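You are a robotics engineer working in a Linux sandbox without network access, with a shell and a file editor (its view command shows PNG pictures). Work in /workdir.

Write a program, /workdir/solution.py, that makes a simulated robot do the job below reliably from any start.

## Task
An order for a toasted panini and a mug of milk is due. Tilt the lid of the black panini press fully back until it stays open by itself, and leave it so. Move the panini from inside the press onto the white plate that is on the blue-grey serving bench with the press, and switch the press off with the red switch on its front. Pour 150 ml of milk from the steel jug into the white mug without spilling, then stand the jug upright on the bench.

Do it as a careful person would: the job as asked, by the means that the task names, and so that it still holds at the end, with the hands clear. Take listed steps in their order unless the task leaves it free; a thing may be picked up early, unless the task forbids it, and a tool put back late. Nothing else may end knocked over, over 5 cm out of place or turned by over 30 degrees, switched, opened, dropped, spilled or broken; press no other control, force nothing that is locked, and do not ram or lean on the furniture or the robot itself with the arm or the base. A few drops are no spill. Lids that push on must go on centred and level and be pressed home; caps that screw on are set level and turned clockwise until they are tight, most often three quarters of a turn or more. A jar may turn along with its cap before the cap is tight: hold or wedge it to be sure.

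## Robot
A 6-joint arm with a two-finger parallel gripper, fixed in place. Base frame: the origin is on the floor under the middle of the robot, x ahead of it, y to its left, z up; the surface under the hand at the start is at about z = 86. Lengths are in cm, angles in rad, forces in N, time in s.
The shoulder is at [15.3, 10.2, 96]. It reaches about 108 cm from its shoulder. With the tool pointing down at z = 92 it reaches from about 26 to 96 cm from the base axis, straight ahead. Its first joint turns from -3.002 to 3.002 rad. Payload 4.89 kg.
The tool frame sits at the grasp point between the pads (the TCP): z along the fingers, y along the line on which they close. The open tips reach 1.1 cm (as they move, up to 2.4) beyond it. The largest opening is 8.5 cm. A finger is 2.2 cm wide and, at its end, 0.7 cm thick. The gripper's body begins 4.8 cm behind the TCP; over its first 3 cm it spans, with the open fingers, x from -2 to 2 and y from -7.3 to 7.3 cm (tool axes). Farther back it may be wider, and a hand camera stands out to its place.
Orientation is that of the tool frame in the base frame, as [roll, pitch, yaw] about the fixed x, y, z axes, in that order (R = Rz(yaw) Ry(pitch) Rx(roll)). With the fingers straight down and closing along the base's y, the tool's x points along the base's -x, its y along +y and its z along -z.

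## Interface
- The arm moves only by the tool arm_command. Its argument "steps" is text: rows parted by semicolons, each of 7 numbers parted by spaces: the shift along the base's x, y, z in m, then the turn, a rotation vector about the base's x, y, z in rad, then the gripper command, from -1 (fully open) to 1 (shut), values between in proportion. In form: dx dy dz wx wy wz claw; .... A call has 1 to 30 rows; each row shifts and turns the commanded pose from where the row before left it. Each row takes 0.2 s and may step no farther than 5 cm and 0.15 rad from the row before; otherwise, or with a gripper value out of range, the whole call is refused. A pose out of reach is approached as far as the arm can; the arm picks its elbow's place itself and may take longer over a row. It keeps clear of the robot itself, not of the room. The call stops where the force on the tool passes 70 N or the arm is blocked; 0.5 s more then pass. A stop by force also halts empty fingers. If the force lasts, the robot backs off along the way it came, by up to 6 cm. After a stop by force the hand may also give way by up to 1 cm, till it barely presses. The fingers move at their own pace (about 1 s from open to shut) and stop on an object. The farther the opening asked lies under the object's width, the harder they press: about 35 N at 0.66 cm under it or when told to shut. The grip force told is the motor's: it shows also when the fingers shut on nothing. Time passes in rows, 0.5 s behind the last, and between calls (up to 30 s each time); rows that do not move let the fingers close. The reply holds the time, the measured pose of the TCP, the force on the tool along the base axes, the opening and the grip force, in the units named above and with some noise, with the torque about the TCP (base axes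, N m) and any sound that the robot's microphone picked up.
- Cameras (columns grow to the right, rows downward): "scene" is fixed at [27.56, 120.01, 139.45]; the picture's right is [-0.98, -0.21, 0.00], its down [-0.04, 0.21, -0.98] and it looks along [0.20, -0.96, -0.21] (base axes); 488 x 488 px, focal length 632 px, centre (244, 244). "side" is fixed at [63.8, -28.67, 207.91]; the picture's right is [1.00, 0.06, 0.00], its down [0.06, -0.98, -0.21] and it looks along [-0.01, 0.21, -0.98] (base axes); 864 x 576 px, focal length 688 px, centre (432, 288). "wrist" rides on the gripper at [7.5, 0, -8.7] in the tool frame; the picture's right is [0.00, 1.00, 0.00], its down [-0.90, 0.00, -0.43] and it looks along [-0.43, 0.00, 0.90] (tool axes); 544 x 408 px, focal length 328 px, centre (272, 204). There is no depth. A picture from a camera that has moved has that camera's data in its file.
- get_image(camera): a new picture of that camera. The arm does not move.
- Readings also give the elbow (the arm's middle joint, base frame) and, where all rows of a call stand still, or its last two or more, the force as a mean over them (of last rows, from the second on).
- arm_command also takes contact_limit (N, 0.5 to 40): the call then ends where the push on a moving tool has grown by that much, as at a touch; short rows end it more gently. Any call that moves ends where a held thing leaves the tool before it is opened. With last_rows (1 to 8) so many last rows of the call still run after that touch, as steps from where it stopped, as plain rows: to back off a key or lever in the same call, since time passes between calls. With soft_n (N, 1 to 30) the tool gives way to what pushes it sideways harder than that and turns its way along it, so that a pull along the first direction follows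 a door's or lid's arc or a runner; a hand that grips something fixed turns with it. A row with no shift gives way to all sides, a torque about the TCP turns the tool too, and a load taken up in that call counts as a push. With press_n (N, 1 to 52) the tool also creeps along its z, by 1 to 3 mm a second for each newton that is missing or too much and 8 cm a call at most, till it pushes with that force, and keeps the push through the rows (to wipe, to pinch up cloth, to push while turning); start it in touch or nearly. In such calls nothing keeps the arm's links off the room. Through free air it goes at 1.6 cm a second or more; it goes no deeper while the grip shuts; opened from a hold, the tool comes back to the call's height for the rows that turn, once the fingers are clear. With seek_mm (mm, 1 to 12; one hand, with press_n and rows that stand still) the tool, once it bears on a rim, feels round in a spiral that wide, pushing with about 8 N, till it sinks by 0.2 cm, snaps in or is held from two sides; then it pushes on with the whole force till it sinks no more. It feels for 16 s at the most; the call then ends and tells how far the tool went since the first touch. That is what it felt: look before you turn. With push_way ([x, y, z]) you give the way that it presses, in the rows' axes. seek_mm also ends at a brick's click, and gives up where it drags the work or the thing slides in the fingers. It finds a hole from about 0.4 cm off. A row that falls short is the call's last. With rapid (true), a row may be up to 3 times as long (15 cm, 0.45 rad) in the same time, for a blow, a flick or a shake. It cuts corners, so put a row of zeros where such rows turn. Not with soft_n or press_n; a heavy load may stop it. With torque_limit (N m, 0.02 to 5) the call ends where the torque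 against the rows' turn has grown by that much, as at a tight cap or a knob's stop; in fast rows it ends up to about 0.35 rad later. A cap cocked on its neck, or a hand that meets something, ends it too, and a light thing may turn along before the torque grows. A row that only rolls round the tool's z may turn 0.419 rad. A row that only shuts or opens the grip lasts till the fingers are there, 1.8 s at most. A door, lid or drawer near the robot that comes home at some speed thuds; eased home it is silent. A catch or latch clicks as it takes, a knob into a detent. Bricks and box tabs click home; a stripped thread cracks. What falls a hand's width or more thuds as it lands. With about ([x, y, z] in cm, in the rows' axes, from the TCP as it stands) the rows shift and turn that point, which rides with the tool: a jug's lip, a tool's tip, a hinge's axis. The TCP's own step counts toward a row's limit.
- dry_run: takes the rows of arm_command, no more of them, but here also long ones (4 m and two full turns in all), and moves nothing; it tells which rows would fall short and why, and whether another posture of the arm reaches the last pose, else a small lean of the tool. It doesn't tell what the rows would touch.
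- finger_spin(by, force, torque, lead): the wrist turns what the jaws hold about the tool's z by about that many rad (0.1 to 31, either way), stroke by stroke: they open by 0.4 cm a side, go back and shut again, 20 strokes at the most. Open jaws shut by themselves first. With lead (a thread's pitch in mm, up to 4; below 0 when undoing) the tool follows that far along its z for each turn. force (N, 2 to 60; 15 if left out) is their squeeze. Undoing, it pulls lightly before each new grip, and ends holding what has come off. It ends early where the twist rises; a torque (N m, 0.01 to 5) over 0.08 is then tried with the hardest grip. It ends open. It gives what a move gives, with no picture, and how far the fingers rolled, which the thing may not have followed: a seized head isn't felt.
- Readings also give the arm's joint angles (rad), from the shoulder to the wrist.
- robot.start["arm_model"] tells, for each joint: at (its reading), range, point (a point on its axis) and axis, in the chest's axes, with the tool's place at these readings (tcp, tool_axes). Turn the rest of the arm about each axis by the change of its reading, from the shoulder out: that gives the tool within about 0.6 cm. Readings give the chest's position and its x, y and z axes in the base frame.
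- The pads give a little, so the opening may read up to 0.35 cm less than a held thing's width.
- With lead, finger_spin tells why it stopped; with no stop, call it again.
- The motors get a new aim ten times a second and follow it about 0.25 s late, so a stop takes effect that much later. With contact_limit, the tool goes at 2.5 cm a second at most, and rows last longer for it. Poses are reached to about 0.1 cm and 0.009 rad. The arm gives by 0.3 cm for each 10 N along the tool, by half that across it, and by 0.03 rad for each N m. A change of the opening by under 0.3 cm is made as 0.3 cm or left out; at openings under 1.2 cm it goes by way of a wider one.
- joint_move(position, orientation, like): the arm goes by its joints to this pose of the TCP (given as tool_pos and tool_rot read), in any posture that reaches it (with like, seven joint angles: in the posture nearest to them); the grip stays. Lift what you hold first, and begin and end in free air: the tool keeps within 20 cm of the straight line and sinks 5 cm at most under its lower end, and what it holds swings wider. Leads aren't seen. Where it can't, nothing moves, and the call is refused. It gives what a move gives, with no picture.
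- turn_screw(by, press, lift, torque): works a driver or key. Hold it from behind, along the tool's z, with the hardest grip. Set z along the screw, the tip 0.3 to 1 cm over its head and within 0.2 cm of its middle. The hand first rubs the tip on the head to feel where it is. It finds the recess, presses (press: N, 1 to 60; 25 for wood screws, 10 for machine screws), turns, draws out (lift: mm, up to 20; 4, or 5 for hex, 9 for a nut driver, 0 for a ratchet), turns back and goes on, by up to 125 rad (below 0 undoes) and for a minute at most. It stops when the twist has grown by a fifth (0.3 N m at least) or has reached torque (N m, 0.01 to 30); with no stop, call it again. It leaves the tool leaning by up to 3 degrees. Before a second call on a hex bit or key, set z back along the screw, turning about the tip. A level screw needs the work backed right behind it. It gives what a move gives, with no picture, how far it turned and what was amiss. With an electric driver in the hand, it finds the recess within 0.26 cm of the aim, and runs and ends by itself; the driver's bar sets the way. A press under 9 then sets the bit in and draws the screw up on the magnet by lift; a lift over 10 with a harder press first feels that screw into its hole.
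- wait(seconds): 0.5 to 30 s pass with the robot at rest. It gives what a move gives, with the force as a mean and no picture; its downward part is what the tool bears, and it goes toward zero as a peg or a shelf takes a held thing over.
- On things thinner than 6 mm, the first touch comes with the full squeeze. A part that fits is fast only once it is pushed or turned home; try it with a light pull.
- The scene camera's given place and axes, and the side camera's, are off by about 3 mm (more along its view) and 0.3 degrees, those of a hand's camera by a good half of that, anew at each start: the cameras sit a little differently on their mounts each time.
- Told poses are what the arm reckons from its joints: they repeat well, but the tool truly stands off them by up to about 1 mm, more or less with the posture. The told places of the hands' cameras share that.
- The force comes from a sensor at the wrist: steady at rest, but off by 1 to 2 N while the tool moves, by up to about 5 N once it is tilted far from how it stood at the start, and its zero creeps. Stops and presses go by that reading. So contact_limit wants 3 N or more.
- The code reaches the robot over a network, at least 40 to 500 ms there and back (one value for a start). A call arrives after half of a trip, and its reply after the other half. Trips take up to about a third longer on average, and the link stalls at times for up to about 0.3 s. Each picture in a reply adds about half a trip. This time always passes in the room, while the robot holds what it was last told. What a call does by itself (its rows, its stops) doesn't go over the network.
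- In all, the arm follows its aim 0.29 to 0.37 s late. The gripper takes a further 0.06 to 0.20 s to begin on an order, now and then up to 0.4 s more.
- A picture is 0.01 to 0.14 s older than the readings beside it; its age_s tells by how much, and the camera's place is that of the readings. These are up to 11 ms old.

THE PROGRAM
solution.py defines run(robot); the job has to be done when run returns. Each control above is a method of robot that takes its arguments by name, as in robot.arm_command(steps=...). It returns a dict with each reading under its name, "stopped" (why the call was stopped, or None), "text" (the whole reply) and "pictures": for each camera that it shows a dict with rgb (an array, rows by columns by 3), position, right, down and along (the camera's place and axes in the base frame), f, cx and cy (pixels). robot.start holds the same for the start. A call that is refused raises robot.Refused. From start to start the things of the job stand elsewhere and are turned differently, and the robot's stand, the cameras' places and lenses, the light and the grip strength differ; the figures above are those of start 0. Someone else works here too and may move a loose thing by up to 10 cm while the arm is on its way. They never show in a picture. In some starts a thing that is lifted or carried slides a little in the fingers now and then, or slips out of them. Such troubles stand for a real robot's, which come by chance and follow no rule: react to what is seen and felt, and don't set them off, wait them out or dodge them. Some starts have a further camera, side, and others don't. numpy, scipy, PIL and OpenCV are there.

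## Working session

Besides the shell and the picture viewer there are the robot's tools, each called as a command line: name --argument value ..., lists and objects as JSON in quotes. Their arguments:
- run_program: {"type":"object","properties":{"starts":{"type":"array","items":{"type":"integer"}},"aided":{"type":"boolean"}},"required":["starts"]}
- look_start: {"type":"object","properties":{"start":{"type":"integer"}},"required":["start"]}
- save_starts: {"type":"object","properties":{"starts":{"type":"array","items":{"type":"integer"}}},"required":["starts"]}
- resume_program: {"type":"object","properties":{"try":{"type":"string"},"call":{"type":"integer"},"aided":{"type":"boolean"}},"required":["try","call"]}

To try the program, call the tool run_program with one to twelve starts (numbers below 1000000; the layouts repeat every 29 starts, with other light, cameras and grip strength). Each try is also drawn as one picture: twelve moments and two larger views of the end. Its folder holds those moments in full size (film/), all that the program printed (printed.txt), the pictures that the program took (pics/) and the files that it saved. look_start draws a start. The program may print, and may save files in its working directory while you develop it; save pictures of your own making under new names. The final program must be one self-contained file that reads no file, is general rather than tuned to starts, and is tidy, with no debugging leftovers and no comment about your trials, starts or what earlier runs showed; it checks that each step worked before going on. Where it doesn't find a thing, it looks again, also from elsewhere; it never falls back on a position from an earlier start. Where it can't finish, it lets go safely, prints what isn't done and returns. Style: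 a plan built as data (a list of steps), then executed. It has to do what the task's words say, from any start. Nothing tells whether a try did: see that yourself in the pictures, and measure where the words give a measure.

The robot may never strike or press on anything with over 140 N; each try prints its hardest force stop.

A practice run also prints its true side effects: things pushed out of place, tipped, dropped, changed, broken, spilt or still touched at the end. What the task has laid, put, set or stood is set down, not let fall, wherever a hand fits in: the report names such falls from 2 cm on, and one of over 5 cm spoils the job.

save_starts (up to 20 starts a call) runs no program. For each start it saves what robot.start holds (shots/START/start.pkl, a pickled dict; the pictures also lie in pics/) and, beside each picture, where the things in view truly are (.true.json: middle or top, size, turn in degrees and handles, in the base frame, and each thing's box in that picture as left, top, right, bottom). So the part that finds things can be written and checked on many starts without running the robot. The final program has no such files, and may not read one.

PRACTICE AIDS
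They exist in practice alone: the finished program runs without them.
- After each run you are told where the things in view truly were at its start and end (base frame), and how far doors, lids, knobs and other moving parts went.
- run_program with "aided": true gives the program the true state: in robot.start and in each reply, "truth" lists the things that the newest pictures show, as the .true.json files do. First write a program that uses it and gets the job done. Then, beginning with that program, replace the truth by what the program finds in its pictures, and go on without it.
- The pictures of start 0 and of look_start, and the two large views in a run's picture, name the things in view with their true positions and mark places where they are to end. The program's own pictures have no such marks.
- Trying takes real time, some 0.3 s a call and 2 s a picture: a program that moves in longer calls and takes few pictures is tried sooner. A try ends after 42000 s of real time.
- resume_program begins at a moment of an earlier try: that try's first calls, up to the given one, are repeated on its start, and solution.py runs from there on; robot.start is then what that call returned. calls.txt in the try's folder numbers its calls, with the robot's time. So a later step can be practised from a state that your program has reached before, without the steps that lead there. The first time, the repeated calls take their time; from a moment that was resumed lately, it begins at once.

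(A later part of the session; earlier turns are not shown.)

```bash
cd /workdir && ls && ls dev src runs && wc -l src/*.py && cat src/a_head.py src/b_arm.py
```

```text
dev
mont.py
pics
runs
shots
showlog.py
solution.py
src
start0
summ.py
tools.py
view
dev:
base.py
collect.py
e1.py
e10.py
e11.py
e2.py
e3.py
e4.py
e5.py
e6.py
e7.py
e8.py
e9.py
env.py
hook.py
kin.py
layouts.pkl
logs.py
mock.py
stub_vision.py
t_find.py

runs:
003_start0
004_start0
005_start0
006_start1
006_start21
006_start4
007_start0
008_start0
009_start0
009_start22
010_start0
011_start0
012_start0
013_start0
014_start1
014_start23
014_start28
014_start4
015_start29
015_start37
015_start40
015_start42
015_start47
015_start48
015_start50
015_start53

src:
a_head.py
b_arm.py
c_milk.py
d_vision.py
e_job.py
  125 src/a_head.py
  191 src/b_arm.py
   37 src/c_milk.py
  258 src/d_vision.py
  515 src/e_job.py
 1126 total
"""Serve a toasted panini and a mug of milk.

Lengths are in cm and angles in rad. Places are in the robot's base frame unless
a comment names another one. Everything is located with the wrist camera.
"""
from collections import namedtuple

import cv2
import numpy as np
from scipy.spatial.transform import Rotation

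MILK_ML = 150.0

BENCH = 86.0
UP = np.array([0.0, 0.0, 1.0])
DEG = np.pi / 180

# The gripper, and the wrist camera in the tool frame (axes: right, down, along).
FULL_OPENING = 8.5
CAMERA_PLACE = np.array([7.5, 0.0, -8.7])
CAMERA_AXES = np.array([[0.0, -0.9026, -0.4304], [1.0, 0.0, 0.0], [0.0, -0.4304, 0.9026]])

# The press in its own frame: origin on the bench under the hinge, x to its back.
HINGE = np.array([0.0, 0.0, 7.1])
BAR_REACH, BAR_RADIUS = 30.1, 1.1
BAR_SHUT, BAR_OPEN = 14.2 * DEG, 102.7 * DEG
GRILL_MIDDLE = np.array([-15.3, 0.0, 5.8])
SWITCH = np.array([-25.4, -11.0, 2.7])
LAMP = np.array([-24.9, -8.5, 2.7])

PANINI_LENGTH, PANINI_WIDTH, PANINI_HEIGHT = 26.8, 6.3, 3.7
PLATE_RADIUS, PLATE_HEIGHT = 10.0, 2.0

# The mug in its own frame: origin under its axis, x to its handle.
MUG_RADIUS, MUG_BORE, MUG_HEIGHT, MUG_HANDLE = 3.9, 3.5, 9.5, 7.7

# The jug in its own frame: origin under its axis, x to its spout.
JUG_RADIUS, JUG_HEIGHT, JUG_HANDLE = 4.3, 11.0, 8.15
JUG_LIP = np.array([4.25, 0.0, JUG_HEIGHT])


class Trouble(Exception):
    """A step did not go as it should."""


# ---------------------------------------------------------------- geometry

def unit(vector):
    vector = np.asarray(vector, float)
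    return vector / np.linalg.norm(vector)


def turn(x=0.0, y=0.0, z=0.0):
    """Rotation matrix of a rotation vector."""
    return Rotation.from_rotvec([x, y, z]).as_matrix()


def wrapped(angle):
    return (angle + np.pi) % (2 * np.pi) - np.pi


def heading(yaw):
    return np.array([np.cos(yaw), np.sin(yaw), 0.0])


def axes(z, x):
    """Rotation matrix with the given z axis and an x axis as near to x as can be."""
    z = unit(z)
    x = unit(np.asarray(x, float) - z * np.dot(x, z))
    return np.column_stack([x, np.cross(z, x), z])


class Pose:
    """A rigid placement; `a @ b` chains two, and calling one moves points."""

    def __init__(self, pos=(0.0, 0.0, 0.0), rot=np.eye(3)):
        self.pos, self.rot = np.array(pos, float), np.array(rot, float)

    def __call__(self, points):
        return np.asarray(points, float) @ self.rot.T + self.pos

    def __matmul__(self, other):
        return Pose(self(other.pos), self.rot @ other.rot)

    def inverse(self):
        return Pose(-self.pos @ self.rot, self.rot.T)

    def shifted(self, shift):
        return Pose(self.pos + shift, self.rot)

    def raised(self, height):
        return self.shifted(height * UP)

    def step_to(self, other):
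        """Shift and rotation vector that lead to the other pose."""
        return other.pos - self.pos, Rotation.from_matrix(other.rot @ self.rot.T).as_rotvec()

    def distance(self, other):
        """Distance along the bench."""
        return float(np.hypot(*(other.pos - self.pos)[:2]))

    @property
    def yaw(self):
        return float(np.arctan2(self.rot[1, 0], self.rot[0, 0]))


def standing(x, y, yaw=0.0, height=0.0):
    return Pose([x, y, BENCH + height], turn(z=yaw))


def line(start, end, step=4.0, swing=0.12):
    """Poses along the straight way from start (left out) to end."""
    shift, rotvec = start.step_to(end)
    count = int(max(1, np.ceil(np.linalg.norm(shift) / step), np.ceil(np.linalg.norm(rotvec) / swing)))
    return [Pose(start.pos + shift * k, turn(*(rotvec * k)) @ start.rot)
            for k in np.arange(1, count + 1) / count]


def camera_pose(place, target, down=(1.0, 0.0, 0.0)):
    """Tool pose that puts the wrist camera at a place, looking at a target."""
    frame = axes(np.subtract(target, place), down)
    rot = np.column_stack([-frame[:, 1], frame[:, 0], frame[:, 2]]) @ CAMERA_AXES.T
    return Pose(place - rot @ CAMERA_PLACE, rot)


# ---------------------------------------------------------------- the arm

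ARM_ROOT = np.array([6.0, 0.0, 96.0])
UPPER_ARM, FOREARM, WRIST_LINK, HAND = 42.5, 39.2, 10.0, 24.2
UPPER_ARM_OFFSET, FOREARM_OFFSET, WRIST_OFFSET = 13.8, 0.7, 13.4
TOOL_AT_ZERO = np.array([[-1.0, 0.0, 0.0], [0.0, 0.0, 1.0], [0.0, 1.0, 0.0]])
JOINT_LOW = np.array([-2.9, -1.55, 0.25, -1.05, 0.3, -3.0])
JOINT_HIGH = np.array([2.9, 1.85, 2.76, 4.65, 2.84, 3.0])

# Balls (x, y, z, radius) that cover the hand and its camera, in the tool frame.
HAND_BALLS = np.array(
    [[0, 0, -20, 4.2], [0, 0, -16, 4.2], [0, 0, -12, 4.2], [0, 0, -8, 3.4], [4, 0, -11, 2], [7.8, 0, -10, 2.4]]
    + [[0, side * y, z, r] for side in (-1, 1) for y, z, r in ((5, -6, 2.3), (5.2, -3, 1.7), (4.6, 0, 1.2))])


def joints_for(pose):
    """Joint angles that put the tool at a pose, or None where there are none."""
    wrist = pose.pos - HAND * pose.rot[:, 2] - ARM_ROOT
    radius = np.hypot(wrist[0], wrist[1])
    if radius < WRIST_OFFSET + 2:
        return None
    pan = np.arctan2(wrist[1], wrist[0]) - np.arcsin(WRIST_OFFSET / radius)
    rot = turn(z=-pan) @ pose.rot
    bend = np.arccos(np.clip(rot[1, 2], -1, 1))
    lean = np.arctan2(-rot[0, 2], -rot[2, 2])
    out = np.sqrt(radius ** 2 - WRIST_OFFSET ** 2) - WRIST_LINK * np.cos(lean)
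    up = wrist[2] + WRIST_LINK * np.sin(lean)
    cosine = (out ** 2 + up ** 2 - UPPER_ARM ** 2 - FOREARM ** 2) / (2 * UPPER_ARM * FOREARM)
    if abs(cosine) > 1:
        return None
    elbow = np.arccos(cosine)
    lift = np.arctan2(out, up) - np.arctan2(FOREARM * np.sin(elbow), UPPER_ARM + FOREARM * cosine)
    roll = turn(x=bend) @ turn(y=-lean) @ rot @ TOOL_AT_ZERO.T
    return np.array([pan, lift, elbow, lift + elbow - lean, bend, np.arctan2(roll[0, 2], roll[0, 0])])


def reachable(pose):
    """Joint angles for a pose if they all lie well inside their ranges, else None."""
    joints = joints_for(pose)
    inside = joints is not None and np.all(joints > JOINT_LOW) and np.all(joints < JOINT_HIGH)
    return joints if inside else None


def within_reach(pose):
    """The pose, with the tool leaned outward just as far as the arm needs to reach it."""
    outward = np.cross(unit((pose.pos - ARM_ROOT) * [1, 1, 0]), UP)
    for lean in np.arange(0, 25, 3) * DEG:
        leaned = Pose(pose.pos, turn(*(lean * outward)) @ pose.rot)
        joints = joints_for(leaned)
        if joints is not None and joints[2] > JOINT_LOW[2] + 0.1:
            return leaned
    return pose


def arm_at(joints):
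    """Tool pose at these joint angles, and balls that cover the arm's links."""
    pan, lift, elbow, flex, bend, roll = joints
    lean = lift + elbow - flex
    side = np.array([0.0, 1.0, 0.0])
    middle = UPPER_ARM * np.array([np.sin(lift), 0, np.cos(lift)])
    end = middle + FOREARM * np.array([np.sin(lift + elbow), 0, np.cos(lift + elbow)])
    wrist = end + WRIST_OFFSET * side + WRIST_LINK * np.array([np.cos(lean), 0, -np.sin(lean)])
    balls = [[*(middle * k + UPPER_ARM_OFFSET * side), 7.0 if k in (0, 1) else 5.5] for k in np.linspace(0, 1, 9)]
    balls += [[*(middle + (end - middle) * k + FOREARM_OFFSET * side), 4.5] for k in np.linspace(0, 1, 9)]
    balls += [[*(end + k * side), 5.5] for k in (FOREARM_OFFSET, WRIST_OFFSET / 2, WRIST_OFFSET)]
    balls = np.array(balls + [[*wrist, 5.5]])
    root = Pose(ARM_ROOT, turn(z=pan))
    rot = turn(y=lean) @ turn(x=-bend) @ turn(y=roll) @ TOOL_AT_ZERO
    return root @ Pose(wrist + HAND * rot[:, 2], rot), placed(root, balls)


def placed(pose, balls):
    return np.column_stack([pose(balls[:, :3]), balls[:, 3]])


def block(pose, middle, half_x, half_y, rounding, height):
    """An upright obstacle with a rounded rectangle for its outline."""
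    return [*pose([*middle, 0.0])[:2], pose.yaw, half_x, half_y, rounding, BENCH + height]


def clearance(balls, blocks):
    """Least gap between any of the balls and any of the blocks."""
    if not len(balls) or not len(blocks):
        return np.inf
    x, y, yaw, half_x, half_y, rounding, top = np.array(blocks).T
    dx, dy = balls[:, 0, None] - x, balls[:, 1, None] - y
    out_x = np.abs(dx * np.cos(yaw) + dy * np.sin(yaw)) - half_x
    out_y = np.abs(dy * np.cos(yaw) - dx * np.sin(yaw)) - half_y
    beside = np.hypot(out_x.clip(0), out_y.clip(0)) + np.maximum(out_x, out_y).clip(None, 0) - rounding
    above = balls[:, 2, None] - top
    gap = np.hypot(beside.clip(0), above.clip(0)) + np.maximum(beside, above).clip(None, 0)
    return float(np.min(gap - balls[:, 3, None]))


def path_clearance(poses, blocks, load=np.zeros((0, 4))):
    """Least gap of the arm, the hand and its load on a path; -inf if the arm can't follow it."""
    least, before = np.inf, None
    for pose in poses:
        joints = reachable(pose)
        if joints is None or (before is not None and np.max(np.abs(joints - before)) > 1.0):
            return -np.inf
        links = arm_at(joints)[1]
        balls = np.vstack([links, placed(pose, HAND_BALLS), placed(pose, load)])
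        least = min(least, clearance(balls, blocks), np.min(links[:, 2] - links[:, 3]) - BENCH)
        before = joints
    return least


def swing(start, end, step, swing_step):
    """Poses from start (left out) to end with every joint moving evenly."""
    first, last = joints_for(start), joints_for(end)
    if first is None or last is None:
        return line(start, end, step, swing_step)
    poses = [arm_at(first + (last - first) * k)[0] for k in np.linspace(0, 1, 21)]
    steps = np.array([[np.linalg.norm(part) for part in a.step_to(b)] for a, b in zip(poses, poses[1:])])
    count = int(max(1, np.ceil(20 * np.max(steps / [step, swing_step]))))
    return [arm_at(first + (last - first) * k)[0] for k in np.arange(1, count + 1) / count]


class Arm:
    """Moves the arm and the fingers, and keeps the latest readings."""

    def __init__(self, robot):
        self.robot = robot
        self.reading = robot.start
        self.opening = FULL_OPENING

    @property
    def pose(self):
        return Pose(self.reading['tool_pos'], Rotation.from_euler('xyz', self.reading['tool_rot']).as_matrix())

    @property
    def width(self):
        return self.reading['width']

    @property
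    def squeeze(self):
        return self.reading['grip_force']

    def send(self, steps, **limits):
        """Run (shift, rotation vector) steps; returns why they were stopped, or None."""
        claw = np.clip(1 - 2 * self.opening / FULL_OPENING, -1, 1)
        rows = [' '.join('%.5f' % value for value in (*shift / 100, *rotvec, claw)) for shift, rotvec in steps]
        for first in range(0, len(rows), 30):
            self.reading = self.robot.arm_command(steps='; '.join(rows[first:first + 30]), **limits)
            if self.reading['stopped']:
                return self.reading['stopped']
        return None

    def steps_through(self, poses, step=4.8, swing_step=0.145):
        dense = [self.pose]
        for pose in poses:
            dense += line(dense[-1], pose, step, swing_step)
        return [a.step_to(b) for a, b in zip(dense, dense[1:])]

    def follow(self, poses, step=4.8, swing_step=0.145):
        """Go through the poses, expecting to meet nothing."""
        stopped = self.send(self.steps_through(poses, step, swing_step))
        if stopped:
            raise Trouble('a move was stopped: ' + stopped)

    def move(self, pose, step=4.0, swing_step=0.12):
        self.follow([pose], step, swing_step)

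    def feel(self, pose, force, step=0.3):
        """Go slowly towards a pose; tells whether something was touched on the way."""
        return bool(self.send(self.steps_through([pose], step), contact_limit=force))

    def grip(self, opening):
        self.opening = opening
        self.send([(np.zeros(3), np.zeros(3))])

    def wait(self, seconds):
        self.reading = self.robot.wait(seconds=seconds)

    def route(self, goal, blocks, load=np.zeros((0, 4)), step=4.5, swing_step=0.135):
        """The lowest way to a pose that keeps clear of the blocks, or None."""
        start = self.pose
        ends = [path_clearance([pose], blocks, load) for pose in (start, goal)]
        wanted = min([3.0] + [gap - 0.3 for gap in ends if np.isfinite(gap)])
        for height in BENCH + np.array([0, 18, 24, 30, 38, 46]):
            first, last = (within_reach(pose.raised(height - pose.pos[2])) if height > pose.pos[2] else pose
                           for pose in (start, goal))
            poses = [] if first is start else line(start, first, step, swing_step)
            poses += swing(first, last, step, swing_step)
            poses += [] if last is goal else line(last, goal, step, swing_step)
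            if path_clearance(poses, blocks, load) >= wanted:
                return poses
        return None
```

```bash
cd /workdir && cat src/c_milk.py src/d_vision.py
```

```text
# ---------------------------------------------------------------- the milk

# Inside of the jug: heights over its base, and the radius at each.
JUG_INSIDE = np.array([[0.3, 1.5, 5.6, 10.0, 11.0], [4.0, 4.2, 3.8, 3.27, 3.35]])
POUR_SILL = np.array([4.25, 0.0, 11.0])


def jug_bore(height):
    return np.interp(height, *JUG_INSIDE)


def milk_under(point, tilt=0.0):
    """Millilitres in the tilted jug when the milk's surface goes through a point of it."""
    edges = np.linspace(JUG_INSIDE[0, 0], JUG_HEIGHT, 401)
    heights = (edges[1:] + edges[:-1]) / 2
    radii = jug_bore(heights)
    shore = point[0] + (heights - point[2]) / np.tan(max(tilt, 1e-6))
    half = np.arccos(np.clip(shore / radii, -1, 1))
    return float(np.sum(radii ** 2 * (half - np.sin(half) * np.cos(half))) * (edges[1] - edges[0]))


def tilt_that_leaves(millilitres):
    """The tilt at which the jug keeps this much and no more."""
    tilts = np.arange(95, 15, -1.0) * DEG
    return float(np.interp(millilitres, [milk_under(POUR_SILL, tilt) for tilt in tilts], tilts))


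def pouring_pose(mug, direction, lift, ready, tilt):
    """Pose of the jug at a tilt: its lip comes in over the mug by the tilt `ready`."""
    gap = np.interp(tilt, [10 * DEG, ready], [MUG_RADIUS + 1.4, 1.3])
    wall_room = ((MUG_RADIUS - gap) * np.cos(tilt) + 0.3) / max(np.sin(tilt), 0.1)
    camera_room = 3.5 - 6.7 * np.cos(tilt)
    height = max(lift + JUG_HEIGHT * np.cos(tilt), MUG_HEIGHT + max(2.2, wall_room, camera_room))
    rot = turn(z=direction) @ turn(y=tilt)
    return Pose(mug.pos - gap * heading(direction) + height * UP - rot @ JUG_LIP, rot)


# ---------------------------------------------------------------- vision

def box_corners(xs, ys, zs):
    return np.array([[x, y, z] for x in xs for y in ys for z in zs], float)


def circle(radius, height, angles):
    """Points of a level circle, and their outward normals."""
    normals = np.column_stack([np.cos(angles), np.sin(angles), np.zeros(len(angles))])
    return np.reshape(radius, (-1, 1)) * normals + height * UP, normals


def around(count):
    return (np.arange(count) + 0.5) * 2 * np.pi / count - np.pi


def segment(start, end, normal, count):
    return np.linspace(start, end, count), np.tile(np.array(normal, float), (count, 1))


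def joined(*outlines):
    return tuple(np.vstack(part) for part in zip(*outlines))


def both_sides(*outlines):
    """The outlines together with their mirror images in y."""
    points, normals = joined(*outlines)
    return joined((points, normals), (points * [1, -1, 1], normals * [1, -1, 1]))


def jug_rim(count):
    """The teardrop that the jug's rim makes."""
    angles = around(count)
    near = [circle(np.interp(np.abs(a) / DEG, *JUG_RIM), JUG_HEIGHT, a)[0] for a in (angles - 0.03, angles, angles + 0.03)]
    normals = np.cross(near[2] - near[0], UP)
    return near[1], normals / np.linalg.norm(normals, axis=1, keepdims=True)


def lid_sides(angle):
    """The lid's side edges in the press's frame, with the lid at an angle."""
    points, normals = both_sides(segment([-22, 15, 1.3], [-4, 15, 1.3], [0, 1, 0], 12))
    return HINGE + points @ turn(y=angle).T, normals


# Distance of the jug's rim from its axis, by degrees from the spout.
JUG_RIM = np.array([[0, 6, 12, 20, 30, 45, 60, 180], [4.3, 4.25, 4.1, 3.88, 3.66, 3.5, 3.45, 3.45]])
JUG_HANDLE_EDGES = both_sides(segment([-4.4, 0.7, 9.5], [-6.2, 0.7, 9.5], [0, 1, 0], 5),
                              segment([-6.6, 0.7, 9.2], [-7.6, 0.7, 8.2], [0, 1, 0], 4))
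MUG_HANDLE_TOP = segment([4.7, 0, 8.2], [6.8, 0, 7.6], [0, 1, 0], 6)
PRESS_OUTLINE = joined(lid_sides(11.5 * DEG), both_sides(
    segment([-30.25, 0.5, 14.3], [-30.25, 8, 14.3], [-1, 0, 0], 10),
    segment([-29.8, 9.8, 14.3], [-28.7, 10.9, 14.3], [-0.7, 0.7, 0], 3),
    segment([-27.2, 11.3, 14.2], [-25, 11.3, 13.8], [0, 1, 0], 4),
    segment([-24.3, 12.4, 12.5], [-23.7, 14, 12.5], [-0.9, 0.4, 0], 3)))
PANINI_OUTLINE = both_sides(segment([-11, 3.0, 2], [11, 3.0, 2], [0, 1, 0], 12),
                            segment([13.2, 0.3, 2], [13.0, 1.6, 2], [1, 0, 0], 4),
                            segment([-13.2, 0.3, 2], [-13.0, 1.6, 2], [-1, 0, 0], 4))


class View:
    """A wrist picture that can be probed at points in space; hidden points give NaN."""

    def __init__(self, picture, tool, width, held, grasp):
        self.tool = tool
        self.camera = Pose(picture['position'], np.column_stack([picture[k] for k in ('right', 'down', 'along')]))
        self.focal, self.centre = picture['f'], np.array([picture['cx'], picture['cy']]) - 0.5
        self.rgb = cv2.GaussianBlur(np.asarray(picture['rgb'], np.float32), (0, 0), 0.7)
        red, green, blue = np.moveaxis(self.rgb, 2, 0)
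        self.raw_shade = np.log(self.rgb.mean(axis=2) + 25)
        hidden = np.zeros(red.shape, np.uint8)
        for corners in self.hand_parts(width) + self.load_parts(held, grasp):
            cv2.fillConvexPoly(hidden, cv2.convexHull(self.pixels(tool(corners)).astype(np.int32)), 1)
        self.shade = np.where(hidden, np.nan, self.raw_shade).astype(np.float32)
        self.warmth = np.where(hidden, np.nan, (red - blue) / (red + blue + 80)).astype(np.float32)
        self.redness = np.where(hidden, np.nan, (red - green) / (red + green + 30)).astype(np.float32)

    @staticmethod
    def hand_parts(width):
        half, tip = width / 2, np.interp(width, [0, 5, FULL_OPENING], [2.7, 2.3, 1.4])
        parts = [box_corners((-1.4, 1.4), (half - 0.3, half + 1.7), (tip - 4.2, tip)),
                 np.vstack([box_corners((-2, 2), (half - 0.2, half + 3.4), (tip - 4.2, tip - 5)),
                            box_corners((-2, 2), (1.5, 7.3), (-6.0,))])]
        return parts + [part * [1, -1, 1] for part in parts]

    @staticmethod
    def load_parts(held, grasp):
        if held == 'panini':
            return [grasp(box_corners((-7, 7), (-3.3, 3.3), (0.5, 3.2)))]
        if held == 'jug':
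            points, normals = jug_rim(36)
            return [grasp(np.vstack([points + 0.2 * normals, circle(JUG_RADIUS, 0, around(18))[0]]))]
        return []

    def pixels(self, points):
        local = (points - self.camera.pos.astype(np.float32)) @ self.camera.rot.astype(np.float32)
        return (self.focal * local[..., :2] / np.maximum(local[..., 2:], 0.5) + self.centre).astype(np.float32)

    def probe(self, image, points):
        """Values of an image where the points (rows by columns by 3) show."""
        return cv2.remap(image, self.pixels(points), None, cv2.INTER_LINEAR, borderValue=(np.nan,) * 4)


# Judges give, for an outline laid at many poses, how well each of its points agrees with a view.

def across(view, image, place, outline, *offsets):
    points, normals = outline
    return [view.probe(image, place(points + offset * normals)) for offset in offsets]


def edge(outline, width, contrast, image='shade'):
    """Higher inside the outline than outside; a negative contrast asks for the opposite."""
    def judge(view, place):
        inner, outer = across(view, getattr(view, image), place, outline, -width, width)
        return np.tanh((inner - outer) / contrast)
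    return judge


def ridge(outline, width, contrast):
    """Brighter on the outline than on both sides of it."""
    def judge(view, place):
        inner, middle, outer = across(view, view.shade, place, outline, -width, 0, width)
        return np.tanh((middle - np.maximum(inner, outer)) / contrast)
    return judge


def seam(outline, width, contrast, image='shade'):
    """Changing across the outline, in whichever way, more than along it."""
    sideways = (outline[0], np.cross(outline[1], UP))

    def judge(view, place):
        inner, middle, outer = across(view, getattr(view, image), place, outline, -width, 0, width)
        back, ahead = across(view, getattr(view, image), place, sideways, -width, width)
        return (np.tanh((np.abs(middle - inner) + np.abs(middle - outer)) / contrast)
                - np.tanh((np.abs(middle - back) + np.abs(middle - ahead)) / contrast))
    return judge


def agreement(views, judges, base, changes, share):
    """Mean verdict for each change (shift, rotation vector) of a pose; at least a share must be in view."""
    scores = []
    for chunk in np.array_split(changes, len(changes) // 4000 + 1):
        rots = (base.rot @ Rotation.from_rotvec(chunk[:, 3:]).as_matrix()).transpose(0, 2, 1).astype(np.float32)
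        origins = base(chunk[:, :3])[:, None].astype(np.float32)

        def place(points):
            return points.astype(np.float32) @ rots + origins

        verdicts = np.hstack([judge(view, place) for view in views for judge in judges])
        seen = np.isfinite(verdicts).sum(axis=1)
        scores.append(np.nansum(verdicts, axis=1) / np.maximum(seen, share * verdicts.shape[1] / len(views)))
    return np.concatenate(scores)


def grid(spans, steps):
    ranges = [np.arange(-round(span / step), round(span / step) + 1) * step if step else [0.0]
              for span, step in zip(spans, steps)]
    return np.stack(np.meshgrid(*ranges, indexing='ij'), axis=-1).reshape(-1, 6)


def changed(pose, change):
    return pose @ Pose(change[:3], turn(*change[3:]))


def fit(views, judges, guess, spans, steps, share=0.7, halvings=3):
    """The pose near a guess that agrees best with the views, and its score.

    Spans and steps are for x, y, z and the turns about them, in the guess's frame."""
    changes = grid(spans, steps)
    for level in range(2 * halvings + 1):
        scores = agreement(views, judges, guess, changes, share)
        best = changes[np.argmax(scores)]
        finer = np.array(steps) / 2 ** (level // 2 + 1)
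        changes = best + grid(finer, finer)
    return changed(guess, best), float(scores.max())


def flat(x, y, yaw=0.0):
    return (x, y, 0.0, 0.0, 0.0, yaw)


def candidates(views, judges, near, reach, step, share, count=4):
    """The best places on the bench, well apart, for a round outline."""
    changes = grid(flat(min(reach, 26.0), reach), flat(step, step))
    base = standing(*near.pos[:2])
    scores = agreement(views, judges, base, changes, share)
    found = []
    for _ in range(count):
        best = changes[np.argmax(scores)]
        found.append(changed(base, best))
        scores[np.hypot(*(changes - best)[:, :2].T) < 2.5] = -np.inf
    return found


def best_of(fits, least):
    pose, score = max(fits, key=lambda item: item[1], default=(None, -np.inf))
    return pose if score > least else None


def pixel_size(views, place):
    """How many cm a pixel covers at a place, in the nearest view."""
    return min(np.linalg.norm(view.camera.pos - place) / view.focal for view in views)


def find_plate(views, near, reach, things):
    rim = circle(PLATE_RADIUS - 0.05, PLATE_HEIGHT - 0.1, around(48))
    share = 0.3 if len(views) == 1 else 0.7
    fits = [fit(views, [edge(rim, 0.25, 0.5)], place, flat(0.6, 0.6), flat(0.2, 0.2), share)
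            for place in candidates(views, [edge(rim, 0.6, 0.5)], near, reach, 0.6, share)]
    return best_of(fits, 0.55)


def find_mug(views, near, reach, things):
    middle = (MUG_RADIUS + MUG_BORE) / 2
    coarse, fine = (ridge(circle(middle, MUG_HEIGHT - 0.1, around(count)), 0.45, 0.15) for count in (24, 72))
    share = 0.35 if len(views) == 1 else 0.7
    mug = best_of([fit(views, [fine], place, flat(0.3, 0.3), flat(0.1, 0.1), share)
                   for place in candidates(views, [coarse], near, reach, 0.3, share)], 0.4)
    if mug is None:
        return None
    turned, score = fit(views, [ridge(MUG_HANDLE_TOP, 1.1, 0.3)], mug, flat(0, 0, np.pi), flat(0, 0, 4 * DEG), halvings=1)
    return turned if score > 0.5 else Pose(mug.pos, near.rot)


def find_jug(views, near, reach, things):
    width = max(0.15, 1.6 * pixel_size(views, near.pos + JUG_HEIGHT * UP))
    ring = seam(circle(JUG_RIM[1, -1], JUG_HEIGHT, around(24)), 0.3, 0.3)
    shape = [seam(jug_rim(48), width, 0.4), seam(JUG_HANDLE_EDGES, 0.25, 0.4)]
    fits = []
    for place in candidates(views, [ring], near, reach, 0.3, 0.7, count=6):
        if 'mug' not in things or place.distance(things['mug']) > MUG_RADIUS + JUG_RADIUS - 1:
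            fits.append(fit(views, shape, place, flat(0.6, 0.6, np.pi), flat(0.15, 0.15, 5 * DEG)))
    return best_of(fits, 0.25)


def find_press(views, near, reach, things):
    rough, _ = fit(views, [edge(PRESS_OUTLINE, 0.9, -0.25)], near, flat(reach, reach, 10 * DEG), flat(0.8, 0.8, 5 * DEG), halvings=1)
    return best_of([fit(views, [edge(PRESS_OUTLINE, 0.25, -0.3)], rough, flat(0.8, 0.8, 2 * DEG), flat(0.2, 0.2, 0.5 * DEG))], 0.3)


def support_height(place, things):
    """Height over the bench of what a panini at this place lies on."""
    if place.distance(things['press'] @ Pose(GRILL_MIDDLE)) < 11:
        return GRILL_MIDDLE[2]
    return PLATE_HEIGHT - 0.2 if place.distance(things['plate']) < PLATE_RADIUS else 0.0


def find_panini(views, near, reach, things):
    pose, spans = near, flat(reach, reach, np.pi / 2)
    for width, step in ((1.2, 1.0), (0.8, 0.5), (0.5, 0.3)):
        pose = standing(*pose.pos[:2], pose.yaw, support_height(pose, things))
        pose, score = fit(views, [edge(PANINI_OUTLINE, width, 0.12, 'warmth')], pose, spans, flat(step, step, 5 * step * DEG), halvings=2)
        spans = flat(2.0, 1.5, 5 * DEG)
    return best_of([(pose, score)], 0.4)


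FINDERS = {'press': find_press, 'plate': find_plate, 'mug': find_mug, 'jug': find_jug, 'panini': find_panini}
```

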